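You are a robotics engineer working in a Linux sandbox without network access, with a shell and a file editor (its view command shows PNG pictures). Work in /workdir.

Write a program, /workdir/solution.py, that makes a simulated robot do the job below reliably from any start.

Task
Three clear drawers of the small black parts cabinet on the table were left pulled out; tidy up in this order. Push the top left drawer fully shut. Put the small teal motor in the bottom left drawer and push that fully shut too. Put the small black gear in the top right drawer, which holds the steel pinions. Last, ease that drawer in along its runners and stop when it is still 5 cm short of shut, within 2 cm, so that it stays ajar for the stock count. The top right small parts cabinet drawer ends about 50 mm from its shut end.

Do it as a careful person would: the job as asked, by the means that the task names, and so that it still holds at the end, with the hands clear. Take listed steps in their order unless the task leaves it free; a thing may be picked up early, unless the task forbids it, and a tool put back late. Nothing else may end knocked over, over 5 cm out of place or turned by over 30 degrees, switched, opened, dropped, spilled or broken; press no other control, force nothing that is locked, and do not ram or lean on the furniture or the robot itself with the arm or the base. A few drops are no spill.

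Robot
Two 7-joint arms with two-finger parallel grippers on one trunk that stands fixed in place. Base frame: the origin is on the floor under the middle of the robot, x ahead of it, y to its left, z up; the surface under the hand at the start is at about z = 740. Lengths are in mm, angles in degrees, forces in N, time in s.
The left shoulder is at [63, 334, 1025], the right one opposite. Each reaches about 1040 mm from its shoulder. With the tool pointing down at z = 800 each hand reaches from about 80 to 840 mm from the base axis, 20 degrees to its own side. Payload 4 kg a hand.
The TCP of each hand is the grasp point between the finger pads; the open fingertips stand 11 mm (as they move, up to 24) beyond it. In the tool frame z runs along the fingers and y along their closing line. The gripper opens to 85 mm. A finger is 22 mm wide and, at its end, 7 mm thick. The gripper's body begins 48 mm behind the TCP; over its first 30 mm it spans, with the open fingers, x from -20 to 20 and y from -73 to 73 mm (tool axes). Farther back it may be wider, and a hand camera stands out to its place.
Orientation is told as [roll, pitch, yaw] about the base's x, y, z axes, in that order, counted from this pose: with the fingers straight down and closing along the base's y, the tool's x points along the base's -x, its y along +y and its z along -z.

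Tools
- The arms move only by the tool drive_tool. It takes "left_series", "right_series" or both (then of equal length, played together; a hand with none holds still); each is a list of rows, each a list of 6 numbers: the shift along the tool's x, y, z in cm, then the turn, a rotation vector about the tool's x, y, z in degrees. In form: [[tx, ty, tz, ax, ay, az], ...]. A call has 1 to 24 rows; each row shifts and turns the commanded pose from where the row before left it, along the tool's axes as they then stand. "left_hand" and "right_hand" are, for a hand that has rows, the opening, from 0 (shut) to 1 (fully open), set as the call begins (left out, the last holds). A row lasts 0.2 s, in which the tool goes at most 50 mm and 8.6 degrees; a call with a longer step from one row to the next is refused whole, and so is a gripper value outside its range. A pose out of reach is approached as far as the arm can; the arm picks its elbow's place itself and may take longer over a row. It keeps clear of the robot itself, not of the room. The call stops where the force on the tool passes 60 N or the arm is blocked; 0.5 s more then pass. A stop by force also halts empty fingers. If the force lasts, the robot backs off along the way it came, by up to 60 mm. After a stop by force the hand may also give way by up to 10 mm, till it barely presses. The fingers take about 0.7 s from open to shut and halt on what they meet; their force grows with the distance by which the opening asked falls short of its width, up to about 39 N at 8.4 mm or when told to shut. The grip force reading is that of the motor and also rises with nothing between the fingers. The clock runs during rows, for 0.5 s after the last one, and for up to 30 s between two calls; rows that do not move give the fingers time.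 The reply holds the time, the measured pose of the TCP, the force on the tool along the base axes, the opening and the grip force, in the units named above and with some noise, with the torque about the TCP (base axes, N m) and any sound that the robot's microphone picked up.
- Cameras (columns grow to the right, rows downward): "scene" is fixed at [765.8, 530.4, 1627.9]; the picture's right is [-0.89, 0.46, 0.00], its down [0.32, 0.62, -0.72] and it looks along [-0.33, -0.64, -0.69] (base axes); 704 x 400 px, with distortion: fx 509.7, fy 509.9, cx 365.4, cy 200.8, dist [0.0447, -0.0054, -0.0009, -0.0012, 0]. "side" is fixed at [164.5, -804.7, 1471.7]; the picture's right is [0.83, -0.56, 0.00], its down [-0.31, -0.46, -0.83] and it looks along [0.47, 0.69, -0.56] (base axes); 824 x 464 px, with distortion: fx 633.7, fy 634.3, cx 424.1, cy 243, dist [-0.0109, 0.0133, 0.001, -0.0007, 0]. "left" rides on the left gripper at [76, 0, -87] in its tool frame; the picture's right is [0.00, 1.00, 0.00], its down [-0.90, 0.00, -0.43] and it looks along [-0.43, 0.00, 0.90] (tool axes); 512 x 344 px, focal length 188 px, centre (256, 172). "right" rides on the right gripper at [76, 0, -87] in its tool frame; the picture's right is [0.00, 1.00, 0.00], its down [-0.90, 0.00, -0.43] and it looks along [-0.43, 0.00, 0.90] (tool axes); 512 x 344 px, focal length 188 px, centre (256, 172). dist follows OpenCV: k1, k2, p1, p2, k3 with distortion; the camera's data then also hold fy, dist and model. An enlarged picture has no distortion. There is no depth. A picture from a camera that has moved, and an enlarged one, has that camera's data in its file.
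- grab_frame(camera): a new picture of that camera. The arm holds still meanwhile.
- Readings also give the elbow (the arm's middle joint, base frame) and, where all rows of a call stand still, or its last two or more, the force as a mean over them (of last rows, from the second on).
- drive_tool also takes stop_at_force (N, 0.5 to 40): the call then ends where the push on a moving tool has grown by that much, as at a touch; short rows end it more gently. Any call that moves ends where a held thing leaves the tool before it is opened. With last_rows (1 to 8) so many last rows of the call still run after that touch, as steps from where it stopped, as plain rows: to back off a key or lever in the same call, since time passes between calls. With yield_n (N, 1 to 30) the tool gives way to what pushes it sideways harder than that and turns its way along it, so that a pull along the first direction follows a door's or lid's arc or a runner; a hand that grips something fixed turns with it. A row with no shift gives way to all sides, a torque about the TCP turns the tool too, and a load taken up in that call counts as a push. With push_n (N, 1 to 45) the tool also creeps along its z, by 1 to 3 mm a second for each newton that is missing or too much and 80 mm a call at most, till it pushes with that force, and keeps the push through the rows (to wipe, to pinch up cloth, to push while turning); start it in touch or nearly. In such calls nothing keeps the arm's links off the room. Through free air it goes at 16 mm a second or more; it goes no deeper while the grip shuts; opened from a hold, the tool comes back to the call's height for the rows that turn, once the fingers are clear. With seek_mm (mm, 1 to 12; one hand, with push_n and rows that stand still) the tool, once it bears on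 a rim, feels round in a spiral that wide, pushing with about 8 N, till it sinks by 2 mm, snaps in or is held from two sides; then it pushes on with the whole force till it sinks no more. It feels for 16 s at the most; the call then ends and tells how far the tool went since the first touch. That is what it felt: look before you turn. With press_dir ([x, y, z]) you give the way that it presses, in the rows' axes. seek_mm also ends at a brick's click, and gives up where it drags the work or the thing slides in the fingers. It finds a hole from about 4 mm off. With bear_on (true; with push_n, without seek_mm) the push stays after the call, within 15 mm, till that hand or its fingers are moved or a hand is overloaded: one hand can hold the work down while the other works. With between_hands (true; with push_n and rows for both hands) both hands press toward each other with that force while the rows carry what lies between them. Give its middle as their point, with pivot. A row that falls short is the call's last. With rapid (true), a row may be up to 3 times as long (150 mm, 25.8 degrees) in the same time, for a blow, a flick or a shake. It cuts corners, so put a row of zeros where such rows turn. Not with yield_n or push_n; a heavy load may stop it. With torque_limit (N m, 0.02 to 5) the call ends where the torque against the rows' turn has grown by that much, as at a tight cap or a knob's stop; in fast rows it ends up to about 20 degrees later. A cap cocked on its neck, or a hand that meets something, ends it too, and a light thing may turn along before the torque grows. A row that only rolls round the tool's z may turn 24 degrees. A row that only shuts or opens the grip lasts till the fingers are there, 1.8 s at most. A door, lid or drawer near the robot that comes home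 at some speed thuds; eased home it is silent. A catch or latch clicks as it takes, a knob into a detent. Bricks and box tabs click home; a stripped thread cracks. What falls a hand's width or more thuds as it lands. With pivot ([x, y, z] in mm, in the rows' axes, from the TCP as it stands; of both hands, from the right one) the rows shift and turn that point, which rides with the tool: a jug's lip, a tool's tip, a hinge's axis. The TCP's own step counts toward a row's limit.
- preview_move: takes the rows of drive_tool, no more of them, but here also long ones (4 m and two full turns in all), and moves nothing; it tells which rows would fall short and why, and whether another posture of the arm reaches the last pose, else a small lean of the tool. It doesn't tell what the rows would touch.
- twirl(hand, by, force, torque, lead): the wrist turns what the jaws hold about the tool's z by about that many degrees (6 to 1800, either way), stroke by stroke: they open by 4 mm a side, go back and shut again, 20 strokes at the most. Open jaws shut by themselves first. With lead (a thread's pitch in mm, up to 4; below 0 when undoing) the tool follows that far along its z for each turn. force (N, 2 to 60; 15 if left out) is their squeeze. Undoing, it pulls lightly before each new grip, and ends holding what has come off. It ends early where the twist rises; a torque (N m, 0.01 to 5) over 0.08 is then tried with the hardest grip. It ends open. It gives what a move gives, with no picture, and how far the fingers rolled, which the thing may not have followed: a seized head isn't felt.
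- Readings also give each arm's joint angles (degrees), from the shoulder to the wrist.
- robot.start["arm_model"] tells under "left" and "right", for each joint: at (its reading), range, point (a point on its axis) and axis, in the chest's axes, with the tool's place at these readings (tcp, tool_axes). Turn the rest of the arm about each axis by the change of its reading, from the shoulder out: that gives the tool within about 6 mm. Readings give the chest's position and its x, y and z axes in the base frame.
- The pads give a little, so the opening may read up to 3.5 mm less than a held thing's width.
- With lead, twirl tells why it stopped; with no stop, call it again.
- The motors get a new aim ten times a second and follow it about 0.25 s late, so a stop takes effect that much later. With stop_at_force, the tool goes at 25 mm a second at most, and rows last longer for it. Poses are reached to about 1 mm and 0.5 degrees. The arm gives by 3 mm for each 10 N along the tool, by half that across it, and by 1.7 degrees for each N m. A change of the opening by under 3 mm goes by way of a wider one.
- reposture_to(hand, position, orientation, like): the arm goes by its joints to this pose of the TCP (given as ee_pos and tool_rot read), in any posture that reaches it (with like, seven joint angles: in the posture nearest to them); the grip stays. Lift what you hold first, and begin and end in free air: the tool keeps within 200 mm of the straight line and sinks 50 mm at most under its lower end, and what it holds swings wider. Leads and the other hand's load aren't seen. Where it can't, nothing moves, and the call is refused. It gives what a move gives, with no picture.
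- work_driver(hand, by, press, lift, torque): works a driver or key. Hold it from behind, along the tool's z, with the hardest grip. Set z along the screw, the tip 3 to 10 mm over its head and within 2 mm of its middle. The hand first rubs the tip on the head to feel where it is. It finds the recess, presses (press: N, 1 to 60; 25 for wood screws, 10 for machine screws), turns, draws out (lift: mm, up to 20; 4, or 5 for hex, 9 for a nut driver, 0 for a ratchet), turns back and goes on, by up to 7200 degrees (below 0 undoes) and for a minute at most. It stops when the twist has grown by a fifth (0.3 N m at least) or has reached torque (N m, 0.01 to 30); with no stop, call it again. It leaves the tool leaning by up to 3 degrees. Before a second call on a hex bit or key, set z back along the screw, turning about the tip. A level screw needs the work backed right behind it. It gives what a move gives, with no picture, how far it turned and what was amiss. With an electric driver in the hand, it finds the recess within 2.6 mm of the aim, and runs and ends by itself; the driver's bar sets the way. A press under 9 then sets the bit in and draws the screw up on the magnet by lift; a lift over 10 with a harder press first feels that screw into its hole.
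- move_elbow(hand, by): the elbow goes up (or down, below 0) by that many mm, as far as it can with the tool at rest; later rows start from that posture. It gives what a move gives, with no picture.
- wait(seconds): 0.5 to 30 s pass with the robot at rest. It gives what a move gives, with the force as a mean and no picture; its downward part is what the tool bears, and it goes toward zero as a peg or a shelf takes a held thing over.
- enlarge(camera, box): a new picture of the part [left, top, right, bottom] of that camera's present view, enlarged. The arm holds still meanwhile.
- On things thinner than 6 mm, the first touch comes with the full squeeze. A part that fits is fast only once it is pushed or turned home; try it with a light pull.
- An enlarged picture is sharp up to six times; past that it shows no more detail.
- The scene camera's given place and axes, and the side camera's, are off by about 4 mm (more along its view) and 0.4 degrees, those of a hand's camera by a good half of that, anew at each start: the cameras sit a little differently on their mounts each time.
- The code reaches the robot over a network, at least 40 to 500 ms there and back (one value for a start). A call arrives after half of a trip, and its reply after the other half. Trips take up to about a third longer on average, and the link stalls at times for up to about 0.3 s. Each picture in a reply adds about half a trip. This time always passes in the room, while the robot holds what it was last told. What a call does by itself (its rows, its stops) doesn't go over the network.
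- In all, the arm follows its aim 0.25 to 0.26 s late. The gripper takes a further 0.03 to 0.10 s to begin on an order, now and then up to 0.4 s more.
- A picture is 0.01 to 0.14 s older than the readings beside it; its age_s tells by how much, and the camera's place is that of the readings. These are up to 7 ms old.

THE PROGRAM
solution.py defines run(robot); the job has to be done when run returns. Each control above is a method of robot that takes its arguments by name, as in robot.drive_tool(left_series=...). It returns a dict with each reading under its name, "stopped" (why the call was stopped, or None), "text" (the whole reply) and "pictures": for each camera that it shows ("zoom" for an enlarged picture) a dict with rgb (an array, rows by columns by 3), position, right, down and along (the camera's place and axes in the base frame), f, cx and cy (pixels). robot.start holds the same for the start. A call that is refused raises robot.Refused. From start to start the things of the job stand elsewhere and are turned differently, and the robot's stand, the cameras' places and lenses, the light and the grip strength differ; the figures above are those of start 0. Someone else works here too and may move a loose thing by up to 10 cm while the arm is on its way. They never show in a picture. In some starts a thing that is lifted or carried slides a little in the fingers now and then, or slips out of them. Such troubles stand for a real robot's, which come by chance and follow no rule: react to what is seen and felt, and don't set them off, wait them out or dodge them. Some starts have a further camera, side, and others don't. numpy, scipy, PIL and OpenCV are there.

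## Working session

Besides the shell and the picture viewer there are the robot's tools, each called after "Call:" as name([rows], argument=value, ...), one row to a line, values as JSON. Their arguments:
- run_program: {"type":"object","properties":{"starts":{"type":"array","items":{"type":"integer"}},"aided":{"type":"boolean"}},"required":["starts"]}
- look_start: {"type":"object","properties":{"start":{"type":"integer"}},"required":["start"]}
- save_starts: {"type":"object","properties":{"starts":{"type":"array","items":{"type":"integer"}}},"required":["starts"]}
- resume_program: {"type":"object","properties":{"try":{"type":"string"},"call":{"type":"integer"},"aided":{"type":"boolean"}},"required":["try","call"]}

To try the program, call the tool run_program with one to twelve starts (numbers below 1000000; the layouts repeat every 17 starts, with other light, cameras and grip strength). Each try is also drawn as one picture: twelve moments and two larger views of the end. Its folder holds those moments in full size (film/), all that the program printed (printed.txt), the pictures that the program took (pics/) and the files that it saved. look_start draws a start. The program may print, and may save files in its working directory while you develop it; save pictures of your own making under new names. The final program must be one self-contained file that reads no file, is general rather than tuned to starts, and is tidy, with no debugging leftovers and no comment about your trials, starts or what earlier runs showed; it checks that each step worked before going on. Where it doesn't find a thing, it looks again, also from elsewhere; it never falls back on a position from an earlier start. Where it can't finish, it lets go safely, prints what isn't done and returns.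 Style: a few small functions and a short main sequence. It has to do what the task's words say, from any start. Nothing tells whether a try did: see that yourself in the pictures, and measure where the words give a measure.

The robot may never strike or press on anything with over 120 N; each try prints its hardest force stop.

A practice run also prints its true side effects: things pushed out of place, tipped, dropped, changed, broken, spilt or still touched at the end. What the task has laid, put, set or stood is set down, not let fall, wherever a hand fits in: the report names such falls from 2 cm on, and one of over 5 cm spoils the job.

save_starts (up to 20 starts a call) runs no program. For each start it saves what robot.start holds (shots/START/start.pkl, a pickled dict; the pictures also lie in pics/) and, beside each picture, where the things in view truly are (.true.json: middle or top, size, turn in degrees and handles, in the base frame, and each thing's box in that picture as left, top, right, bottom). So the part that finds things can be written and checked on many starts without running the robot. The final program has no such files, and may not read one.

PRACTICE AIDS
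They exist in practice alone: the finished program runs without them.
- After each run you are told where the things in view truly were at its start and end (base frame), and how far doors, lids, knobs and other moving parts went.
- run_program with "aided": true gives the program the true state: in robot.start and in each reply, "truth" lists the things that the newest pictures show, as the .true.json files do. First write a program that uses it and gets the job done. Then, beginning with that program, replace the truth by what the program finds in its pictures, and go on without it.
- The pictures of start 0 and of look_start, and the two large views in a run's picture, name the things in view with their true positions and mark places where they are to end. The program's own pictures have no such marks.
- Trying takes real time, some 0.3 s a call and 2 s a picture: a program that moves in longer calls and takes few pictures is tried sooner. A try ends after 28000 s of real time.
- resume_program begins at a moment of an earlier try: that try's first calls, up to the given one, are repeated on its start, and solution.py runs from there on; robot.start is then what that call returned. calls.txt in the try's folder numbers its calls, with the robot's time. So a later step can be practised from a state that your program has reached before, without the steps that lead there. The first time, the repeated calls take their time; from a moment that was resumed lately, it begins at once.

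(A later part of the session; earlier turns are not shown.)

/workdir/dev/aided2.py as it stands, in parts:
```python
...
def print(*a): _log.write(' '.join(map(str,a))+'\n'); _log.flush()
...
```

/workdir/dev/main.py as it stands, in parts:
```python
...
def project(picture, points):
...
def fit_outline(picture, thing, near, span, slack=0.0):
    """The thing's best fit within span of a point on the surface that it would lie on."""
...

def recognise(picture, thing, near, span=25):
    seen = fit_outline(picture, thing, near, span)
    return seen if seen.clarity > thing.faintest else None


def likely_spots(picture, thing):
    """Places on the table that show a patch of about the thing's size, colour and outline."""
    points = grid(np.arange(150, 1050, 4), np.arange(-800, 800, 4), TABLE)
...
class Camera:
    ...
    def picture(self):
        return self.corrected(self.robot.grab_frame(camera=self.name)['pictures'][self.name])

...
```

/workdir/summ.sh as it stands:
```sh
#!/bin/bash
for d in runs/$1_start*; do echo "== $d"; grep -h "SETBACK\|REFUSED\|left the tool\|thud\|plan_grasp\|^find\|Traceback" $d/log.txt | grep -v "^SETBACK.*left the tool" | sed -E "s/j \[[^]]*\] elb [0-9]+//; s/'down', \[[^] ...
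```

Call:
run_program(starts=[73,74,75,78,79,80,81,82,83,90], aided=true)

```text
start 73: the program ran to its end; ended at 353 s after 171 calls; force stops 0; side effects: none; picture: runs/013_start73/film.png
truly, at the start (base frame, mm): top left small parts cabinet drawer middle [820.0, 177.0, 925.0], slid to 80.0 (shut 0.0, open 117.0); spare motor middle [364.0, 512.0, 756.0], turned 53.0 degrees; bottom left small parts cabinet drawer inside top [792.0, 177.0, 752.0], turned -90.0 degrees; bottom left small parts cabinet drawer middle [790.0, 177.0, 770.0], slid to 110.0 (shut 0.0, open 117.0); small spur gear middle [353.0, 213.0, 746.0], turned -42.0 degrees; top right small parts cabinet drawer inside top [792.0, 63.0, 906.0], turned -90.0 degrees; top right small parts cabinet drawer middle [790.0, 63.0, 925.0], slid to 110.0 (shut 0.0, open 117.0); parts scale tare button middle [524.0, 45.0, 759.0], slid to -0.0 (shut 0.0, open 2.0)
truly, at the end (base frame, mm): top left small parts cabinet drawer middle [900.0, 177.0, 925.0], slid to -0.0 (shut 0.0, open 117.0); spare motor middle [882.0, 174.0, 768.0], turned 71.0 degrees; bottom left small parts cabinet drawer middle [900.0, 177.0, 770.0], slid to -0.0 (shut 0.0, open 117.0); small spur gear middle [864.0, 49.0, 913.0], turned -67.0 degrees; top right small parts cabinet drawer inside top [851.0, 63.0, 906.0], turned -90.0 degrees; top right small parts cabinet drawer middle [850.0, 63.0, 925.0], slid to 50.3 (shut 0.0, open 117.0); hand brush middle [610.0, -450.0, 999.0], turned -90.0 degrees
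truly, parts that move: top left small parts cabinet drawer slides from 0 (shut) to 117 (open) mm: 80 at the start, -0 to 80 on the way, -0 at the end; bottom left small parts cabinet drawer slides from 0 (shut) to 117 (open) mm: 110 at the start, -0 to 110 on the way, -0 at the end; top right small parts cabinet drawer slides from 0 (shut) to 117 (open) mm: 110 at the start, 50.3 to 110 on the way, 50.3 at the end; parts scale tare button slides from 0 (shut) to 2 (open) mm: -0 at the start, -0 to -0 on the way, -0 at the end; top tool cabinet drawer slides from 0 (shut) to 375 (open) mm: 0 at the start, 0 to 0 on the way, 0 at the end; second tool cabinet drawer slides from 0 (shut) to 375 (open) mm: 0 at the start, 0 to 0 on the way, 0 at the end; middle left small parts cabinet drawer slides from 0 (shut) to 117 (open) mm: 0 at the start, 0 to 0 on the way, 0 at the end
  return fnb._ureduce(a,
Done; the top right drawer is open by 50 mm.

start 74: the program ran to its end; ended at 291 s after 191 calls; force stops 0; side effects: none; picture: runs/013_start74/film.png
truly, at the start (base frame, mm): top left small parts cabinet drawer middle [870.0, -73.0, 925.0], slid to 80.0 (shut 0.0, open 117.0); spare motor middle [426.0, 172.0, 756.0], turned -101.0 degrees; bottom left small parts cabinet drawer inside top [841.0, -73.0, 752.0], turned -90.0 degrees; bottom left small parts cabinet drawer middle [840.0, -73.0, 770.0], slid to 110.0 (shut 0.0, open 117.0); small spur gear middle [383.0, -48.0, 746.0], turned 2.0 degrees; top right small parts cabinet drawer inside top [841.0, -187.0, 906.0], turned -90.0 degrees; top right small parts cabinet drawer middle [840.0, -187.0, 925.0], slid to 110.0 (shut 0.0, open 117.0); parts scale tare button middle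 [574.0, -205.0, 759.0], slid to -0.0 (shut 0.0, open 2.0)
truly, at the end (base frame, mm): top left small parts cabinet drawer middle [950.0, -73.0, 925.0], slid to -0.0 (shut 0.0, open 117.0); spare motor middle [934.0, -78.0, 768.0], turned -108.0 degrees; bottom left small parts cabinet drawer inside top [951.0, -73.0, 752.0], turned -90.0 degrees; bottom left small parts cabinet drawer middle [950.0, -73.0, 770.0], slid to -0.0 (shut 0.0, open 117.0); small spur gear middle [914.0, -197.0, 913.0], turned -71.0 degrees; top right small parts cabinet drawer inside top [901.0, -187.0, 906.0], turned -90.0 degrees; top right small parts cabinet drawer middle [899.0, -187.0, 925.0], slid to 50.9 (shut 0.0, open 117.0)
truly, parts that move: top left small parts cabinet drawer slides from 0 (shut) to 117 (open) mm: 80 at the start, -0 to 80 on the way, -0 at the end; bottom left small parts cabinet drawer slides from 0 (shut) to 117 (open) mm: 110 at the start, -0 to 110 on the way, -0 at the end; top right small parts cabinet drawer slides from 0 (shut) to 117 (open) mm: 110 at the start, 50.9 to 110.3 on the way, 50.9 at the end; parts scale tare button slides from 0 (shut) to 2 (open) mm: -0 at the start, -0 to -0 on the way, -0 at the end; middle left small parts cabinet drawer slides from 0 (shut) to 117 (open) mm: 0 at the start, 0 to 0 on the way, 0 at the end; middle right small parts cabinet drawer slides from 0 (shut) to 117 (open) mm: 0 at the start, 0 to 0 on the way, 0 at the end
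Done; the top right drawer is open by 50 mm.

start 75: the program ran to its end; ended at 367 s after 169 calls; force stops 0; side effects: none; picture: runs/013_start75/film.png
truly, at the start (base frame, mm): top left small parts cabinet drawer middle [920.0, -23.0, 925.0], slid to 80.0 (shut 0.0, open 117.0); spare motor middle [464.0, 62.0, 756.0], turned 38.0 degrees; bottom left small parts cabinet drawer inside top [891.0, -23.0, 752.0], turned -90.0 degrees; bottom left small parts cabinet drawer middle [890.0, -23.0, 770.0], slid to 110.0 (shut 0.0, open 117.0); small spur gear middle [573.0, 70.0, 746.0], turned -149.0 degrees; top right small parts cabinet drawer inside top [891.0, -137.0, 906.0], turned -90.0 degrees; top right small parts cabinet drawer middle [890.0, -137.0, 925.0], slid to 110.0 (shut 0.0, open 117.0)
truly, at the end (base frame, mm): top left small parts cabinet drawer middle [1000.0, -23.0, 925.0], slid to -0.0 (shut 0.0, open 117.0); spare motor middle [982.0, -27.0, 768.0], turned 73.0 degrees; bottom left small parts cabinet drawer middle [1000.0, -23.0, 770.0], slid to -0.0 (shut 0.0, open 117.0); small spur gear middle [966.0, -152.0, 913.0], turned -179.0 degrees; top right small parts cabinet drawer inside top [953.0, -137.0, 906.0], turned -90.0 degrees; top right small parts cabinet drawer middle [951.0, -137.0, 925.0], slid to 48.4 (shut 0.0, open 117.0)
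truly, parts that move: top left small parts cabinet drawer slides from 0 (shut) to 117 (open) mm: 80 at the start, -0 to 80 on the way, -0 at the end; bottom left small parts cabinet drawer slides from 0 (shut) to 117 (open) mm: 110 at the start, -0 to 110 on the way, -0 at the end; top right small parts cabinet drawer slides from 0 (shut) to 117 (open) mm: 110 at the start, 48.4 to 110.8 on the way, 48.4 at the end; parts scale tare button slides from 0 (shut) to 2 (open) mm: -0 at the start, -0 to -0 on the way, -0 at the end; middle left small parts cabinet drawer slides from 0 (shut) to 117 (open) mm: 0 at the start, 0 to 0 on the way, 0 at the end; bottom right small parts cabinet drawer slides from 0 (shut) to 117 (open) mm: 0 at the start, 0 to 0 on the way, 0 at the end; middle right small parts cabinet drawer slides from 0 (shut) to 117 (open) mm: 0 at the start, 0 to 0 on the way, 0 at the end
Done; the top right drawer is open by 49 mm.

start 78: the program ran to its end; ended at 317 s after 162 calls; force stops 0; side effects: none; picture: runs/013_start78/film.png
truly, at the start (base frame, mm): top left small parts cabinet drawer middle [920.0, -23.0, 925.0], slid to 80.0 (shut 0.0, open 117.0); spare motor middle [476.0, 210.0, 756.0], turned -162.0 degrees; bottom left small parts cabinet drawer inside top [891.0, -23.0, 752.0], turned -90.0 degrees; bottom left small parts cabinet drawer middle [890.0, -23.0, 770.0], slid to 110.0 (shut 0.0, open 117.0); small spur gear middle [399.0, 26.0, 746.0], turned 171.0 degrees; top right small parts cabinet drawer inside top [891.0, -137.0, 906.0], turned -90.0 degrees; top right small parts cabinet drawer middle [890.0, -137.0, 925.0], slid to 110.0 (shut 0.0, open 117.0)
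truly, at the end (base frame, mm): top left small parts cabinet drawer middle [1000.0, -23.0, 925.0], slid to -0.0 (shut 0.0, open 117.0); spare motor middle [985.0, -29.0, 768.0], turned -113.0 degrees; bottom left small parts cabinet drawer inside top [1001.0, -23.0, 752.0], turned -90.0 degrees; bottom left small parts cabinet drawer middle [1000.0, -23.0, 770.0], slid to -0.0 (shut 0.0, open 117.0); small spur gear middle [964.0, -151.0, 913.0], turned 161.0 degrees; top right small parts cabinet drawer inside top [952.0, -137.0, 906.0], turned -90.0 degrees; top right small parts cabinet drawer middle [950.0, -137.0, 925.0], slid to 49.7 (shut 0.0, open 117.0)
truly, parts that move: top left small parts cabinet drawer slides from 0 (shut) to 117 (open) mm: 80 at the start, -0 to 80 on the way, -0 at the end; bottom left small parts cabinet drawer slides from 0 (shut) to 117 (open) mm: 110 at the start, -0 to 110.7 on the way, -0 at the end; top right small parts cabinet drawer slides from 0 (shut) to 117 (open) mm: 110 at the start, 49.7 to 110.7 on the way, 49.7 at the end; parts scale tare button slides from 0 (shut) to 2 (open) mm: -0 at the start, -0 to -0 on the way, -0 at the end; middle left small parts cabinet drawer slides from 0 (shut) to 117 (open) mm: 0 at the start, 0 to 0 on the way, 0 at the end
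Done; the top right drawer is open by 50 mm.

start 79: the program ran to its end; ended at 304 s after 163 calls; force stops 0; side effects: none; picture: runs/013_start79/film.png
truly, at the start (base frame, mm): top left small parts cabinet drawer middle [770.0, 27.0, 925.0], slid to 80.0 (shut 0.0, open 117.0); spare motor middle [429.0, 281.0, 756.0], turned 62.0 degrees; bottom left small parts cabinet drawer inside top [742.0, 27.0, 752.0], turned -90.0 degrees; bottom left small parts cabinet drawer middle [740.0, 27.0, 770.0], slid to 110.0 (shut 0.0, open 117.0); small spur gear middle [352.0, 48.0, 746.0], turned 161.0 degrees; top right small parts cabinet drawer inside top [741.0, -87.0, 906.0], turned -90.0 degrees; top right small parts cabinet drawer middle [740.0, -87.0, 925.0], slid to 110.0 (shut 0.0, open 117.0); screw tub middle [530.0, 150.0, 758.0], turned -80.0 degrees; nylon spacer middle [495.0, 340.0, 749.0], turned -90.0 degrees; bearing bush middle [725.0, 57.0, 910.0], turned -159.0 degrees
truly, at the end (base frame, mm): top left small parts cabinet drawer middle [850.0, 27.0, 925.0], slid to -0.0 (shut 0.0, open 117.0); spare motor middle [834.0, 21.0, 768.0], turned 72.0 degrees; bottom left small parts cabinet drawer middle [850.0, 27.0, 770.0], slid to -0.0 (shut 0.0, open 117.0); small spur gear middle [812.0, -103.0, 918.0], turned -146.0 degrees; top right small parts cabinet drawer inside top [802.0, -87.0, 906.0], turned -90.0 degrees; top right small parts cabinet drawer middle [800.0, -87.0, 925.0], slid to 49.4 (shut 0.0, open 117.0); hand brush middle [560.0, -600.0, 999.0], turned -90.0 degrees
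truly, parts that move: top left small parts cabinet drawer slides from 0 (shut) to 117 (open) mm: 80 at the start, -0 to 80 on the way, -0 at the end; bottom left small parts cabinet drawer slides from 0 (shut) to 117 (open) mm: 110 at the start, -0 to 110.6 on the way, -0 at the end; top right small parts cabinet drawer slides from 0 (shut) to 117 (open) mm: 110 at the start, 49.4 to 114.7 on the way, 49.4 at the end; parts scale tare button slides from 0 (shut) to 2 (open) mm: -0 at the start, -0 to -0 on the way, -0 at the end; middle left small parts cabinet drawer slides from 0 (shut) to 117 (open) mm: 0 at the start, 0 to 0 on the way, 0 at the end; middle right small parts cabinet drawer slides from 0 (shut) to 117 (open) mm: 0 at the start, 0 to 0 on the way, 0 at the end
Done; the top right drawer is open by 49 mm.

start 80: the program ran to its end; ended at 293 s after 177 calls; force stops 0; side effects: none; picture: runs/013_start80/film.png
truly, at the start (base frame, mm): top left small parts cabinet drawer middle [920.0, 77.0, 925.0], slid to 80.0 (shut 0.0, open 117.0); spare motor middle [455.0, 145.0, 756.0], turned -154.0 degrees; bottom left small parts cabinet drawer inside top [892.0, 77.0, 752.0], turned -90.0 degrees; bottom left small parts cabinet drawer middle [890.0, 77.0, 770.0], slid to 110.0 (shut 0.0, open 117.0); small spur gear middle [557.0, 259.0, 746.0], turned 88.0 degrees; top right small parts cabinet drawer inside top [891.0, -37.0, 906.0], turned -90.0 degrees; top right small parts cabinet drawer middle [890.0, -37.0, 925.0], slid to 110.0 (shut 0.0, open 117.0)
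truly, at the end (base frame, mm): top left small parts cabinet drawer middle [1000.0, 77.0, 925.0], slid to -0.0 (shut 0.0, open 117.0); spare motor middle [986.0, 71.0, 768.0], turned -108.0 degrees; bottom left small parts cabinet drawer inside top [1002.0, 77.0, 752.0], turned -90.0 degrees; bottom left small parts cabinet drawer middle [1000.0, 77.0, 770.0], slid to -0.0 (shut 0.0, open 117.0); small spur gear middle [967.0, -51.0, 913.0], turned 42.0 degrees; top right small parts cabinet drawer inside top [951.0, -37.0, 906.0], turned -90.0 degrees; top right small parts cabinet drawer middle [950.0, -37.0, 925.0], slid to 50.3 (shut 0.0, open 117.0)
truly, parts that move: top left small parts cabinet drawer slides from 0 (shut) to 117 (open) mm: 80 at the start, -0 to 80 on the way, -0 at the end; bottom left small parts cabinet drawer slides from 0 (shut) to 117 (open) mm: 110 at the start, -0 to 110 on the way, -0 at the end; top right small parts cabinet drawer slides from 0 (shut) to 117 (open) mm: 110 at the start, 50.3 to 112 on the way, 50.3 at the end; parts scale tare button slides from 0 (shut) to 2 (open) mm: -0 at the start, -0 to -0 on the way, -0 at the end; middle left small parts cabinet drawer slides from 0 (shut) to 117 (open) mm: 0 at the start, 0 to 0 on the way, 0 at the end; top tool cabinet drawer slides from 0 (shut) to 375 (open) mm: 0 at the start, 0 to 0 on the way, 0 at the end
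Done; the top right drawer is open by 50 mm.

start 81: the program ran to its end; ended at 298 s after 187 calls; force stops 0; side effects: none; picture: runs/013_start81/film.png
truly, at the start (base frame, mm): top left small parts cabinet drawer middle [870.0, -173.0, 925.0], slid to 80.0 (shut 0.0, open 117.0); spare motor middle [379.0, -121.0, 756.0], turned -69.0 degrees; bottom left small parts cabinet drawer inside top [841.0, -173.0, 752.0], turned -90.0 degrees; bottom left small parts cabinet drawer middle [840.0, -173.0, 770.0], slid to 110.0 (shut 0.0, open 117.0); small spur gear middle [498.0, -46.0, 746.0], turned 32.0 degrees; top right small parts cabinet drawer middle [840.0, -287.0, 925.0], slid to 110.0 (shut 0.0, open 117.0); nylon spacer middle [595.0, 140.0, 749.0], turned -90.0 degrees
truly, at the end (base frame, mm): top left small parts cabinet drawer middle [950.0, -173.0, 925.0], slid to -0.0 (shut 0.0, open 117.0); spare motor middle [933.0, -174.0, 768.0], turned 72.0 degrees; bottom left small parts cabinet drawer middle [950.0, -173.0, 770.0], slid to -0.0 (shut 0.0, open 117.0); small spur gear middle [914.0, -300.0, 913.0], turned 8.0 degrees; top right small parts cabinet drawer middle [899.0, -287.0, 925.0], slid to 50.8 (shut 0.0, open 117.0)
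truly, parts that move: top left small parts cabinet drawer slides from 0 (shut) to 117 (open) mm: 80 at the start, -0 to 80 on the way, -0 at the end; bottom left small parts cabinet drawer slides from 0 (shut) to 117 (open) mm: 110 at the start, -0 to 110 on the way, -0 at the end; top right small parts cabinet drawer slides from 0 (shut) to 117 (open) mm: 110 at the start, 50.8 to 110.9 on the way, 50.8 at the end; parts scale tare button slides from 0 (shut) to 2 (open) mm: -0 at the start, -0 to -0 on the way, -0 at the end; middle left small parts cabinet drawer slides from 0 (shut) to 117 (open) mm: 0 at the start, 0 to 0 on the way, 0 at the end
Done; the top right drawer is open by 52 mm.

start 82: the program ran to its end; ended at 363 s after 219 calls; force stops 0; side effects: none; picture: runs/013_start82/film.png
truly, at the start (base frame, mm): top left small parts cabinet drawer middle [870.0, 327.0, 925.0], slid to 80.0 (shut 0.0, open 117.0); spare motor middle [524.0, 511.0, 756.0], turned -52.0 degrees; bottom left small parts cabinet drawer inside top [841.0, 327.0, 752.0], turned -90.0 degrees; bottom left small parts cabinet drawer middle [840.0, 327.0, 770.0], slid to 110.0 (shut 0.0, open 117.0); small spur gear middle [378.0, 380.0, 746.0], turned 150.0 degrees; top right small parts cabinet drawer inside top [841.0, 213.0, 906.0], turned -90.0 degrees; top right small parts cabinet drawer middle [840.0, 213.0, 925.0], slid to 110.0 (shut 0.0, open 117.0); hand brush middle [660.0, -300.0, 999.0], turned -90.0 degrees; pinion gear middle [796.0, 187.0, 912.0], turned 83.0 degrees
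truly, at the end (base frame, mm): top left small parts cabinet drawer middle [950.0, 327.0, 925.0], slid to -0.0 (shut 0.0, open 117.0); spare motor middle [934.0, 327.0, 768.0], turned -108.0 degrees; bottom left small parts cabinet drawer inside top [952.0, 327.0, 752.0], turned -90.0 degrees; bottom left small parts cabinet drawer middle [950.0, 327.0, 770.0], slid to -0.0 (shut 0.0, open 117.0); small spur gear middle [914.0, 203.0, 913.0], turned 84.0 degrees; top right small parts cabinet drawer inside top [900.0, 213.0, 906.0], turned -90.0 degrees; top right small parts cabinet drawer middle [898.0, 213.0, 925.0], slid to 51.6 (shut 0.0, open 117.0); hand brush middle [660.0, -300.0, 999.0], turned -90.0 degrees
truly, parts that move: top left small parts cabinet drawer slides from 0 (shut) to 117 (open) mm: 80 at the start, -0 to 80 on the way, -0 at the end; bottom left small parts cabinet drawer slides from 0 (shut) to 117 (open) mm: 110 at the start, -0 to 110 on the way, -0 at the end; top right small parts cabinet drawer slides from 0 (shut) to 117 (open) mm: 110 at the start, 51.6 to 110 on the way, 51.6 at the end; top tool cabinet drawer slides from 0 (shut) to 375 (open) mm: 0 at the start, 0 to 0 on the way, 0 at the end; second tool cabinet drawer slides from 0 (shut) to 375 (open) mm: 0 at the start, 0 to 0 on the way, 0 at the end; parts scale tare button slides from 0 (shut) to 2 (open) mm: -0 at the start, -0 to -0 on the way, -0 at the end; middle left small parts cabinet drawer slides from 0 (shut) to 117 (open) mm: 0 at the start, 0 to 0 on the way, 0 at the end
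  return fnb._ureduce(a,
Done; the top right drawer is open by 52 mm.

start 83: the program ran to its end; ended at 300 s after 187 calls; force stops 0; side effects: none; picture: runs/013_start83/film.png
truly, at the start (base frame, mm): top left small parts cabinet drawer middle [870.0, -173.0, 925.0], slid to 80.0 (shut 0.0, open 117.0); spare motor middle [375.0, -40.0, 756.0], turned 71.0 degrees; bottom left small parts cabinet drawer inside top [841.0, -173.0, 752.0], turned -90.0 degrees; bottom left small parts cabinet drawer middle [840.0, -173.0, 770.0], slid to 110.0 (shut 0.0, open 117.0); small spur gear middle [528.0, -104.0, 746.0], turned 25.0 degrees; top right small parts cabinet drawer inside top [841.0, -287.0, 906.0], turned -90.0 degrees; top right small parts cabinet drawer middle [840.0, -287.0, 925.0], slid to 110.0 (shut 0.0, open 117.0); nylon spacer middle [595.0, 140.0, 749.0], turned -90.0 degrees
truly, at the end (base frame, mm): top left small parts cabinet drawer middle [950.0, -173.0, 925.0], slid to -0.0 (shut 0.0, open 117.0); spare motor middle [933.0, -177.0, 768.0], turned 72.0 degrees; bottom left small parts cabinet drawer middle [950.0, -173.0, 770.0], slid to -0.0 (shut 0.0, open 117.0); small spur gear middle [914.0, -299.0, 913.0], turned -21.0 degrees; top right small parts cabinet drawer inside top [901.0, -287.0, 906.0], turned -90.0 degrees; top right small parts cabinet drawer middle [900.0, -287.0, 925.0], slid to 50.3 (shut 0.0, open 117.0)
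truly, parts that move: top left small parts cabinet drawer slides from 0 (shut) to 117 (open) mm: 80 at the start, -0 to 80 on the way, -0 at the end; bottom left small parts cabinet drawer slides from 0 (shut) to 117 (open) mm: 110 at the start, -0 to 110 on the way, -0 at the end; top right small parts cabinet drawer slides from 0 (shut) to 117 (open) mm: 110 at the start, 50.3 to 110 on the way, 50.3 at the end; parts scale tare button slides from 0 (shut) to 2 (open) mm: -0 at the start, -0 to -0 on the way, -0 at the end; middle left small parts cabinet drawer slides from 0 (shut) to 117 (open) mm: 0 at the start, 0 to 0 on the way, 0 at the end
Done; the top right drawer is open by 50 mm.

start 90: the program ran to its end; ended at 348 s after 174 calls; force stops 0; side effects: none; picture: runs/013_start90/film.png
truly, at the start (base frame, mm): top left small parts cabinet drawer middle [820.0, 177.0, 925.0], slid to 80.0 (shut 0.0, open 117.0); spare motor middle [364.0, 512.0, 756.0], turned 53.0 degrees; bottom left small parts cabinet drawer inside top [791.0, 177.0, 752.0], turned -90.0 degrees; bottom left small parts cabinet drawer middle [790.0, 177.0, 770.0], slid to 110.0 (shut 0.0, open 117.0); small spur gear middle [353.0, 213.0, 746.0], turned -42.0 degrees; top right small parts cabinet drawer inside top [791.0, 63.0, 906.0], turned -90.0 degrees; top right small parts cabinet drawer middle [790.0, 63.0, 925.0], slid to 110.0 (shut 0.0, open 117.0); parts scale tare button middle [524.0, 45.0, 759.0], slid to -0.0 (shut 0.0, open 2.0)
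truly, at the end (base frame, mm): top left small parts cabinet drawer middle [900.0, 177.0, 925.0], slid to -0.0 (shut 0.0, open 117.0); spare motor middle [882.0, 173.0, 768.0], turned 69.0 degrees; bottom left small parts cabinet drawer middle [900.0, 177.0, 770.0], slid to -0.0 (shut 0.0, open 117.0); small spur gear middle [860.0, 52.0, 918.0], turned -73.0 degrees; top right small parts cabinet drawer inside top [849.0, 63.0, 906.0], turned -90.0 degrees; top right small parts cabinet drawer middle [848.0, 63.0, 925.0], slid to 52.1 (shut 0.0, open 117.0); hand brush middle [610.0, -450.0, 999.0], turned -90.0 degrees
truly, parts that move: top left small parts cabinet drawer slides from 0 (shut) to 117 (open) mm: 80 at the start, -0 to 80 on the way, -0 at the end; bottom left small parts cabinet drawer slides from 0 (shut) to 117 (open) mm: 110 at the start, -0 to 110 on the way, -0 at the end; top right small parts cabinet drawer slides from 0 (shut) to 117 (open) mm: 110 at the start, 52.1 to 110 on the way, 52.1 at the end; parts scale tare button slides from 0 (shut) to 2 (open) mm: -0 at the start, -0 to -0 on the way, -0 at the end; top tool cabinet drawer slides from 0 (shut) to 375 (open) mm: 0 at the start, 0 to 0 on the way, 0 at the end; second tool cabinet drawer slides from 0 (shut) to 375 (open) mm: 0 at the start, 0 to 0 on the way, 0 at the end; middle left small parts cabinet drawer slides from 0 (shut) to 117 (open) mm: 0 at the start, 0 to 0 on the way, 0 at the end
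  return fnb._ureduce(a,
Done; the top right drawer is open by 54 mm.
```

```bash
cd /workdir; ./summ.sh 013; grep -h "recognise" runs/013_start90/log.txt | cut -c1-150; cmp <(cat dev/main.py dev/harness.py) solution.py && echo same
```

```text
== runs/013_start73
find#62 ([364.0, 509.0, 740.0], -37.5, ([364.0, 512.0, 756.0], 53.0, 0))
plan_grasp#63 ('left', 'az', -38, 'lean', 20, 'tilt', 15, 'legs', 5)
find#124 ([354.0, 212.0, 740.0], 8.0, ([353.0, 213.0, 746.0], -42.0, 0))
plan_grasp#125 ('left', 'az', 37, 'lean', 16, 'tilt', 15, 'legs', 5)
== runs/013_start74
find#53 ([423.0, 175.0, 740.0], -9.5, ([426.0, 172.0, 756.0], -101.0, 0))
plan_grasp#54 ('right', 'az', -9, 'lean', 20, 'tilt', 15, 'legs', 5)
find#115 ([383.0, -45.5, 740.0], 2.0, ([383.0, -48.0, 746.0], 2.0, 0))
plan_grasp#116 ('right', 'az', 42, 'lean', 16, 'tilt', 15, 'legs', 5)
SETBACK the gear is not where it was
find#144 ([474.0, -18.5, 740.0], -6.0, ([473.0, -21.0, 746.0], 2.0, 0))
plan_grasp#145 ('right', 'az', 68, 'lean', 16, 'tilt', 15, 'legs', 5)
== runs/013_start75
find#60 ([462.5, 57.5, 740.0], -54.5, ([464.0, 62.0, 756.0], 38.0, 0))
plan_grasp#61 ('left', 'az', -54, 'lean', 26, 'tilt', 15, 'legs', 5)
find#122 ([572.5, 65.0, 740.0], -10.0, ([573.0, 70.0, 746.0], -149.0, 0))
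plan_grasp#123 ('right', 'az', 38, 'lean', 25, 'tilt', 15, 'legs', 5)
== runs/013_start78
find#53 ([476.5, 207.0, 740.0], -73.0, ([476.0, 210.0, 756.0], -162.0, 0))
plan_grasp#54 ('left', 'az', -73, 'lean', 26, 'tilt', 15, 'legs', 5)
find#115 ([400.0, 26.0, 740.0], -4.0, ([399.0, 26.0, 746.0], 171.0, 0))
plan_grasp#116 ('right', 'az', 17, 'lean', 25, 'tilt', 15, 'legs', 5)
== runs/013_start79
find#54 ([431.5, 279.5, 740.0], -28.0, ([429.0, 281.0, 756.0], 62.0, 0))
plan_grasp#55 ('left', 'az', -28, 'lean', 20, 'tilt', 15, 'legs', 5)
find#116 ([353.5, 49.0, 740.0], 10.0, ([352.0, 48.0, 746.0], 161.0, 0))
plan_grasp#117 ('left', 'az', -44, 'lean', 16, 'tilt', 15, 'legs', 5)
== runs/013_start80
find#53 ([454.0, 146.0, 740.0], -64.0, ([455.0, 145.0, 756.0], -154.0, 0))
plan_grasp#54 ('left', 'az', -64, 'lean', 20, 'tilt', 15, 'legs', 5)
find#130 ([558.5, 259.0, 740.0], -12.0, ([557.0, 259.0, 746.0], 88.0, 0))
plan_grasp#131 ('right', 'az', 50, 'lean', 34, 'tilt', 15, 'legs', 5)
== runs/013_start81
find#53 ([379.0, -122.0, 740.0], 20.5, ([379.0, -121.0, 756.0], -69.0, 0))
plan_grasp#54 ('right', 'az', 20, 'lean', 20, 'tilt', 15, 'legs', 5)
SETBACK the motor is not where it was
find#78 ([405.5, -183.0, 740.0], 22.5, ([405.0, -182.0, 756.0], -65.0, 0))
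plan_grasp#79 ('right', 'az', -158, 'lean', 20, 'tilt', 15, 'legs', 5)
find#140 ([500.0, -46.5, 740.0], 4.0, ([498.0, -46.0, 746.0], 32.0, 0))
plan_grasp#141 ('right', 'az', 33, 'lean', 16, 'tilt', 15, 'legs', 5)
== runs/013_start82
find#61 ([520.0, 509.5, 740.0], 37.5, ([524.0, 511.0, 756.0], -52.0, 0))
plan_grasp#62 ('left', 'az', 38, 'lean', 20, 'tilt', 15, 'legs', 5)
SETBACK the motor is not where it was
find#95 ([448.5, 470.0, 740.0], 39.5, ([454.0, 473.0, 756.0], -51.0, 0))
plan_grasp#96 ('left', 'az', 39, 'lean', 20, 'tilt', 15, 'legs', 5)
find#172 ([376.0, 379.5, 740.0], 10.0, ([378.0, 380.0, 746.0], 150.0, 0))
plan_grasp#173 ('left', 'az', 68, 'lean', 16, 'tilt', 15, 'legs', 5)
== runs/013_start83
find#53 ([376.5, -39.0, 740.0], -18.5, ([375.0, -40.0, 756.0], 71.0, 0))
plan_grasp#54 ('right', 'az', -18, 'lean', 20, 'tilt', 15, 'legs', 5)
SETBACK the motor is not where it was
find#78 ([354.0, -95.5, 740.0], -17.0, ([357.0, -98.0, 756.0], 72.0, 0))
plan_grasp#79 ('right', 'az', -17, 'lean', 20, 'tilt', 15, 'legs', 5)
find#140 ([529.5, -102.5, 740.0], -8.0, ([528.0, -104.0, 746.0], 25.0, 0))
plan_grasp#141 ('right', 'az', 56, 'lean', 16, 'tilt', 15, 'legs', 5)
== runs/013_start90
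find#65 ([362.5, 512.5, 740.0], -37.5, ([364.0, 512.0, 756.0], 53.0, 0))
plan_grasp#66 ('left', 'az', -38, 'lean', 20, 'tilt', 15, 'legs', 5)
find#127 ([353.0, 217.0, 740.0], -4.0, ([353.0, 213.0, 746.0], -42.0, 0))
plan_grasp#128 ('left', 'az', 38, 'lean', 16, 'tilt', 15, 'legs', 5)
recognise[#49 0.2s] ('motor', 'near', [774.0, 178.0, 752.0], 'no', [810.0, 149.8, 751.5], 0.0, 0.0, ([364.0, 512.0, 756.0], 53.0, 0))
recognise[#51 0.1s] ('motor', 'near', [360.0, 523.0, 740.0], 'YES', [360.0, 517.0, 740.0], -37.5, 0.42, ([364.0, 512.0, 756.0], 53.0, 0))
recognise[#52 0.1s] ('motor', 'near', [360.0, 517.0, 740.0], 'no', [332.0, 489.0, 740.0], -102.0, 0.0, ([364.0, 512.0, 756.0], 53.0, 0))
recognise[#56 0.1s] ('motor', 'near', [355.0, 515.0, 740.0], 'YES', [362.5, 512.5, 740.0], -37.5, 0.51, ([364.0, 512.0, 756.0], 53.0, 0))
recognise[#57 0.1s] ('motor', 'near', [588.0, 286.0, 740.0], 'no', [588.0, 282.0, 740.0], 15.0, 0.0, ([364.0, 512.0, 756.0], 53.0, 0))
recognise[#59 0.1s] ('motor', 'near', [424.0, -135.0, 740.0], 'no', [440.0, -141.0, 740.0], -88.5, 0.0, ([364.0, 512.0, 756.0], 53.0, 0))
recognise[#60 0.1s] ('motor', 'near', [428.0, -290.0, 740.0], 'no', [430.0, -289.0, 740.0], 56.0, 0.0, ([364.0, 512.0, 756.0], 53.0, 0))
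recognise[#61 0.1s] ('motor', 'near', [431.0, -222.0, 740.0], 'no', [453.0, -243.5, 740.0], 0.0, 0.0, ([364.0, 512.0, 756.0], 53.0, 0))
recognise[#61 0.1s] ('motor', 'near', [360.0, 517.0, 740.0], 'no', [345.5, 493.5, 740.0], 52.5, 0.0, ([364.0, 512.0, 756.0], 53.0, 0))
recognise[#61 0.1s] ('motor', 'near', [362.0, 512.0, 740.0], 'no', [350.5, 487.5, 740.0], 42.5, 0.0, ([364.0, 512.0, 756.0], 53.0, 0))
recognise[#71 0.1s] ('motor', 'near', [362.0, 512.0, 740.0], 'YES', [364.5, 512.0, 740.0], -36.0, 0.52, ([364.0, 512.0, 756.0], 53.0, 0))
recognise[#75 0.1s] ('motor', 'near', [364.0, 512.0, 740.0], 'YES', [363.0, 512.5, 740.0], -37.5, 0.43, ([364.0, 512.0, 756.0], 53.0, 0))
recognise[#94 0.1s] ('motor', 'near', [774.0, 178.0, 752.0], 'YES', [774.5, 173.3, 751.5], -20.5, 0.47, ([773.0, 173.0, 768.0], 69.0, 0))
recognise[#119 0.0s] ('gear', 'near', [772.0, 64.0, 907.0], 'no', [790.2, 98.3, 906.5], -8.0, 0.24, ([353.0, 213.0, 746.0], -42.0, 0))
recognise[#121 0.0s] ('gear', 'near', [354.0, 218.0, 740.0], 'YES', [353.0, 217.0, 740.0], -4.0, 0.73, ([353.0, 213.0, 746.0], -42.0, 0))
recognise[#122 0.0s] ('gear', 'near', [455.0, -248.0, 740.0], 'no', [455.5, -249.5, 740.0], -12.0, 0.35, ([353.0, 213.0, 746.0], -42.0, 0))
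recognise[#123 0.0s] ('gear', 'near', [396.0, -249.0, 740.0], 'no', [394.0, -250.5, 740.0], 6.0, 0.32, ([353.0, 213.0, 746.0], -42.0, 0))
recognise[#125 0.0s] ('gear', 'near', [354.0, 216.0, 740.0], 'YES', [353.0, 214.5, 740.0], -8.0, 0.84, ([353.0, 213.0, 746.0], -42.0, 0))
recognise[#126 0.0s] ('gear', 'near', [522.0, 169.0, 740.0], 'no', [519.5, 172.0, 740.0], -8.0, 0.19, ([353.0, 213.0, 746.0], -42.0, 0))
recognise[#127 0.0s] ('gear', 'near', [386.0, -79.0, 740.0], 'no', [383.5, -77.5, 740.0], -10.0, 0.31, ([353.0, 213.0, 746.0], -42.0, 0))
recognise[#133 0.0s] ('gear', 'near', [353.0, 217.0, 740.0], 'YES', [353.0, 214.0, 740.0], 4.0, 0.75, ([353.0, 213.0, 746.0], -42.0, 0))
recognise[#137 0.0s] ('gear', 'near', [353.0, 214.0, 740.0], 'YES', [353.0, 213.5, 740.0], 4.0, 0.79, ([353.0, 213.0, 746.0], -42.0, 0))
recognise[#156 0.0s] ('gear', 'near', [772.0, 64.0, 907.0], 'YES', [804.2, 52.8, 906.5], 2.0, 0.88, ([804.0, 52.0, 918.0], -73.0, 18))
same
```

```bash
cd /workdir; cat dev/inject.py; grep -v "^  #.*preview" runs/010_start56/log.txt | sed -E "s/j \[[^]]*\] elb [0-9]+//" | sed -n 38,90p | cut -c1-170
```

```text
# ---- practice only: let go of each thing once at an awkward place
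_PLACES = {'motor': [(-230, 0, 24), (-250, 92, 3), (-250, 180, 70), (-300, 97, 110), (-220, 100, 100), (-160, 85, 90)],
           'gear': [(-220, -20, 24), (-352, 0, 2), (-215, -40, 255), (-390, -17, 112), (-300, -30, 185), (-220, 86, 22)]}
_done = set(); _carry = carry; _put = put
def put(rig, cabinet, thing, drawer):
    _last['cab'] = cabinet; return _put(rig, cabinet, thing, drawer)
def carry(arm, thing, gripped, path):
    if thing.name in _done: return _carry(arm, thing, gripped, path)
    _done.add(thing.name); cab = _last['cab']
    k = _KEY[(int(round(cab.origin[0] / 50)), int(round(cab.origin[1] / 50 + 0.6)))] if _KEY else int(abs(arm.robot.start['left_ee_pos'][0]) * 10) % 6
    x, y, z = _PLACES[thing.name][k]
    pose = holding_pose(cab.at(x, y, z), thing, aim(cab.yaw - 10, np.degrees(np.arccos(-gripped[1][2, 2]))))
    arm.way_back = []
    arm.go(shifted(gripped, 90 * UP), shifted(pose, max(100 - z, 5) * UP), step=30); arm.feel(pose, 4, 4)
    arm.grip(arm.gap() + 12); arm.back_out()
    raise Setback(f'INJECTED {thing.name} {k} {(x, y, z)}')
_KEY = {(17, -5): 0, (19, -1): 1, (18, -2): 2, (16, -2): 3, (17, 3): 4, (19, -9): 5}
  #49 t=101.9 l park [379.7, 370.4, 1226.7] gap 85.1   
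recognise[#49 0.1s] ('motor', 'near', [774.0, 178.0, 752.0], 'no', [745.1, 160.0, 751.5], -90.0, 0.0, ([364.0, 512.0, 756.0], 53.0, 0))
recognise[#51 0.1s] ('motor', 'near', [364.0, 516.0, 740.0], 'YES', [367.5, 511.0, 740.0], -37.5, 0.38, ([364.0, 512.0, 756.0], 53.0, 0))
recognise[#54 0.1s] ('motor', 'near', [358.0, 514.0, 740.0], 'YES', [355.5, 512.5, 740.0], -36.0, 0.46, ([364.0, 512.0, 756.0], 53.0, 0))
recognise[#56 0.1s] ('motor', 'near', [363.0, 512.0, 740.0], 'YES', [362.0, 512.0, 740.0], -38.5, 0.54, ([364.0, 512.0, 756.0], 53.0, 0))
find[#56 1.0s] ([355.5, 512.5, 740.0], -36.0, ([364.0, 512.0, 756.0], 53.0, 0))
choose_spot[#56 0.0s] [-56.2, -3.0, -18.0, 0.0]
plan_grasp[#57 0.0s] ('left', 'az', -36, 'lean', 20, 'tilt', 28, 'down', [780.3, 172.6, 770.7], 'legs', 4)
  #58 t=108.7 l go [364.0, 508.2, 978.7] gap 85.1   
  #59 t=110.0 l grip [364.1, 508.4, 979.9] gap 64.2   
  #60 t=111.6 l go [360.2, 506.5, 830.4] gap 64.2   
recognise[#62 0.1s] ('motor', 'near', [356.0, 512.0, 740.0], 'YES', [362.0, 513.0, 740.0], -36.0, 0.63, ([364.0, 512.0, 756.0], 53.0, 0))
  #63 t=113.7 l go [367.9, 508.1, 813.1] gap 64.2   
  #64 t=117.2 l feel [369.2, 507.6, 758.2] gap 64.2   
recognise[#66 0.0s] ('motor', 'near', [362.0, 513.0, 740.0], 'no', [336.0, 491.0, 740.0], 41.5, 0.0, ([335.0, 443.0, 756.0], 51.0, 0))
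SETBACK the motor is not where it was
  #67 t=119.8 l go [367.6, 509.0, 814.8] gap 64.2   
  #68 t=122.2 l go [367.7, 508.3, 1125.8] gap 64.2   
  #69 t=123.5 l grip [367.9, 508.3, 1125.7] gap 85.4   
  #70 t=128.5 l park [380.0, 369.5, 1226.9] gap 85.4   
  #72 t=131.6 l go [678.6, 181.0, 1047.4] gap 85.4   
  #75 t=133.5 l go [677.3, 182.7, 1131.4] gap 85.4   
  #76 t=134.5 l grip [677.3, 182.7, 1131.1] gap 85.4   
  #77 t=137.9 l park [379.8, 370.1, 1227.1] gap 85.4   
recognise[#77 0.1s] ('motor', 'near', [774.0, 178.0, 752.0], 'no', [745.1, 160.0, 751.5], -90.0, 0.0, ([335.0, 443.0, 756.0], 51.0, 0))
recognise[#79 0.1s] ('motor', 'near', [336.0, 446.0, 740.0], 'YES', [332.5, 445.5, 740.0], -40.5, 0.48, ([335.0, 443.0, 756.0], 51.0, 0))
recognise[#82 0.1s] ('motor', 'near', [328.0, 445.0, 740.0], 'YES', [327.5, 446.0, 740.0], -33.5, 0.51, ([335.0, 443.0, 756.0], 51.0, 0))
recognise[#84 0.1s] ('motor', 'near', [334.0, 443.0, 740.0], 'YES', [332.5, 442.5, 740.0], -40.5, 0.57, ([335.0, 443.0, 756.0], 51.0, 0))
find[#84 1.1s] ([327.5, 446.0, 740.0], -33.5, ([335.0, 443.0, 756.0], 51.0, 0))
choose_spot[#84 0.0s] [-56.2, -3.0, -18.0, 0.0]
plan_grasp[#85 0.0s] ('left', 'az', 146, 'lean', 20, 'tilt', 28, 'down', [780.3, 172.6, 770.7], 'legs', 4)
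  #86 t=146.6 l go [322.7, 450.9, 977.3] gap 85.4   
  #87 t=147.8 l grip [322.5, 450.9, 977.7] gap 64.4   
  #88 t=149.3 l go [322.1, 449.5, 833.0] gap 64.4   
recognise[#90 0.1s] ('motor', 'near', [328.0, 446.0, 740.0], 'YES', [335.0, 442.5, 740.0], -46.5, 0.34, ([335.0, 443.0, 756.0], 51.0, 0))
  #91 t=151.3 l go [327.6, 449.9, 812.3] gap 64.4   
  #92 t=154.9 l feel [328.2, 447.8, 758.0] gap 64.4   
recognise[#94 0.1s] ('motor', 'near', [335.0, 442.0, 740.0], 'YES', [335.5, 442.5, 740.0], -39.5, 0.42, ([335.0, 443.0, 756.0], 51.0, 0))
  #95 t=157.6 l grip [329.1, 447.7, 758.5] gap 38.1   
  #96 t=162.7 l go [618.3, 221.5, 864.6] gap 38.1   
  #97 t=163.9 l feel [617.6, 221.7, 855.7] gap 38.1   
  #98 t=165.1 l grip [617.9, 221.6, 856.2] gap 50.2   
  #99 t=166.0 l go [617.3, 221.4, 864.1] gap 50.2   
SETBACK INJECTED motor 4 (-220, 100, 100)
  #100 t=168.0 l go [617.8, 224.6, 1129.5] gap 50.2   
  #101 t=169.3 l grip [617.0, 224.0, 1129.7] gap 85.0   
  #102 t=172.7 l park [379.9, 370.0, 1227.2] gap 85.0   
  #104 t=175.8 l go [678.6, 177.3, 1049.9] gap 85.0   
  #107 t=177.7 l go [679.9, 175.8, 1128.1] gap 85.0   
  #108 t=178.6 l grip [679.4, 175.9, 1128.2] gap 85.0   
  #109 t=182.0 l park [380.0, 370.2, 1227.5] gap 85.0   
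recognise[#109 0.1s] ('motor', 'near', [774.0, 178.0, 752.0], 'no', [745.1, 160.0, 751.5], -89.0, 0.0, ([594.0, 221.0, 759.0], 86.0, 92))
recognise[#113 0.1s] ('motor', 'near', [589.0, 220.0, 740.0], 'YES', [585.5, 215.0, 740.0], -35.5, 0.3, ([594.0, 221.0, 759.0], 86.0, 92))
```

```bash
cd /workdir; python3 - <<'E'
s=open('dev/main.py').read()
s=s.replace('''def recognise(picture, thing, near, span=25):
    seen = fit_outline(picture, thing, near, span)
''','''def recognise(picture, thing, near, span=25):
    """A sighting of the thing within span of that point, or None."""
    u, v = project(picture, near)
    if not (0 <= u < picture['rgb'].shape[1] and 0 <= v < picture['rgb'].shape[0]):
        return None
    seen = fit_outline(picture, thing, near, span)
''')
open('dev/main.py','w').write(s)
E
python3 -m pyflakes dev/main.py 2>&1 | head; awk 'length>105' dev/main.py; wc -l dev/main.py
python3 - <<'E'
import ast,collections,re
src=open('/workdir/dev/main.py').read(); t=ast.parse(src)
names=[n.name for n in ast.walk(t) if isinstance(n,(ast.FunctionDef,ast.ClassDef))]+[x.id for n in t.body if isinstance(n,ast.Assign) for y in n.targets for x in ast.walk(y) if isinstance(x,ast.Name)]+[a.asname or a.name for n in t.body if isinstance(n,(ast.Import,ast.ImportFrom)) for a in n.names]
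print('used once:',[n for n in names if len(re.findall(r'\b'+n+r'\b',src))<2])
print('longest:',sorted(((n.end_lineno-n.lineno+1,n.name) for n in ast.walk(t) if isinstance(n,ast.FunctionDef)),reverse=True)[:6])
E
grep -n "#" dev/main.py | grep -v "\-\-\-\-"
```

```text
python3.13: No module named pyflakes
700 dev/main.py
used once: ['run']
longest: [(27, 'pick'), (25, 'push_once'), (21, 'run'), (20, 'mount_error'), (20, 'fit_outline'), (19, 'read_labels')]
16:CLEAR = 1130  # fingertips this high pass over everything on and beside the table
17:TIP, WRIST = 23, 332.5  # from the TCP to the fingertips, and from those back to the wrist
30:LABEL_UP, LIP_UP, LIP_OUT = 48.5, 34.5, 17  # over a drawer's floor, and before its front
33:# shade: weights of red, green and blue that make it darker than what it lies on; faintest: the
34:# least clarity at which it counts as seen; low, short: how far over its foot and short of its
35:# middle the pads' lowest corners grip it
140:    edges = [  # from, to, toward the lighter side, toward the darker side; in the tool's frame
227:    outward = sides[..., 0].repeat(8, 1) * [2.2, 1, 1]  # longer at the ends, to span the grey cap
283:    slack = 0.06  # so few pixels blur the colours
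518:    y = drawer.y + (12 if drawer == TOP_LEFT else 0)  # keeps the hand off the open drawer beside it
566:    slant = turn(cabinet.yaw) @ [-0.36 if x > -45 else 0, 0, 1]  # clears the cabinet's frontgrep: warning: stray \ before -
grep: warning: stray \ before -
grep: warning: stray \ before -
```

```bash
cd /workdir; grep -v "^  #.*preview" runs/010_start56/log.txt | sed -E "s/j \[[^]]*\] elb [0-9]+//" | sed -n 91,125p | cut -c1-170; ls runs/010_start56/pics | sed -n 1,200p | grep zoom.png | tr '\n' ' '
```

```text
  #115 t=187.5 l go [519.7, 218.6, 1270.9] gap 85.0   
  #116 t=190.0 r go [520.2, -220.5, 1270.5] gap 85.3   
recognise[#118 0.1s] ('motor', 'near', [594.0, 226.0, 740.0], 'YES', [591.5, 226.5, 740.0], 2.5, 0.47, ([594.0, 221.0, 759.0], 86.0, 92))
recognise[#120 0.1s] ('motor', 'near', [589.0, 227.0, 740.0], 'YES', [589.5, 221.5, 740.0], -4.0, 0.4, ([594.0, 221.0, 759.0], 86.0, 92))
  #121 t=194.2 l grip [520.2, 217.8, 1270.9] gap 85.0   
  #122 t=196.2 l park [379.9, 370.8, 1226.8] gap 85.0   
  #123 t=198.0 r grip [521.0, -219.6, 1270.4] gap 85.3   
  #124 t=200.2 r park [379.9, -370.6, 1226.9] gap 85.3   
find[#124 1.9s] ([591.5, 226.5, 740.0], 2.5, ([594.0, 221.0, 759.0], 86.0, 92))
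choose_spot[#124 0.0s] [-56.2, -3.0, -18.0, 0.0]
plan_grasp[#125 0.0s] ('left', 'az', 3, 'lean', 20, 'tilt', 28, 'down', [780.3, 172.6, 770.7], 'legs', 4)
  #126 t=202.8 l go [598.7, 226.6, 976.9] gap 85.0   
  #127 t=204.1 l grip [598.8, 226.6, 976.7] gap 64.1   
  #128 t=205.7 l go [598.4, 226.2, 830.6] gap 64.1   
recognise[#130 0.1s] ('motor', 'near', [592.0, 226.0, 740.0], 'YES', [588.0, 225.5, 740.0], 8.5, 0.35, ([594.0, 221.0, 759.0], 86.0, 92))
  #131 t=207.7 l go [596.8, 226.8, 814.2] gap 64.1   
  #132 t=211.4 l feel [596.7, 226.4, 758.6] gap 64.1   
recognise[#134 0.1s] ('motor', 'near', [588.0, 226.0, 740.0], 'YES', [588.0, 221.0, 740.0], -13.5, 0.32, ([594.0, 221.0, 759.0], 86.0, 92))
  #135 t=218.0 l grip [596.3, 227.7, 760.7] gap 38.0   
  #136 t=219.8 l go [596.4, 228.7, 837.2] gap 37.1   
  #137 t=221.4 l go [619.6, 225.9, 851.6] gap 37.1   
  #138 t=223.3 l go [772.7, 176.8, 845.2] gap 37.9   
  #139 t=224.9 l go [784.1, 172.3, 826.6] gap 41.6   
SETBACK the left hand did not get there (None)
  #140 t=226.0 l go [777.7, 176.4, 834.5] gap 37.4   
  #141 t=228.2 l go [622.5, 227.5, 848.0] gap 36.9   
  #142 t=230.6 l go [594.6, 228.3, 786.4] gap 36.9   
  #143 t=234.1 l feel [596.7, 226.9, 763.2] gap 36.9  stopped in row 13 (left hand): touch 
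  #144 t=235.2 l grip [596.3, 227.2, 763.6] gap 43.6   
  #145 t=236.7 l go [592.1, 228.6, 786.2] gap 43.6   
  #146 t=239.0 l go [594.0, 228.6, 1131.0] gap 43.6   
  #147 t=240.4 l grip [594.3, 228.5, 1130.8] gap 85.2   
  #148 t=243.2 l park [379.8, 369.8, 1227.3] gap 84.8   
  #150 t=246.3 l go [678.9, 177.3, 1048.9] gap 85.3   
  #153 t=248.2 l go [679.3, 177.9, 1128.8] gap 85.3   
016_zoom.png 026_zoom.png 050_zoom.png 060_zoom.png 066_zoom.png 069_zoom.png 071_zoom.png 078_zoom.png 083_zoom.png 093_zoom.png 098_zoom.png 102_zoom.png 104_zoom.png 111_zoom.png 115_zoom.png 130_zoom.png 137_zoom.png 142_zoom.png 144_zoom.png 156_zoom.png 160_zoom.png 181_zoom.png 188_zoom.png 194_zoom.png 195_zoom.png 196_zoom.png 207_zoom.png 211_zoom.png 231_zoom.png 239_zoom.png 245_zoom.png 256_zoom.png 260_zoom.png 280_zoom.png 287_zoom.png 293_zoom.png 303_zoom.png 308_zoom.png 
```

```bash
cd /workdir; cp dev/main.py solution.py; python3 -c "import solution; print('ok')"; grep -c "truth\|open(" solution.py
```

```text
ok
0
```

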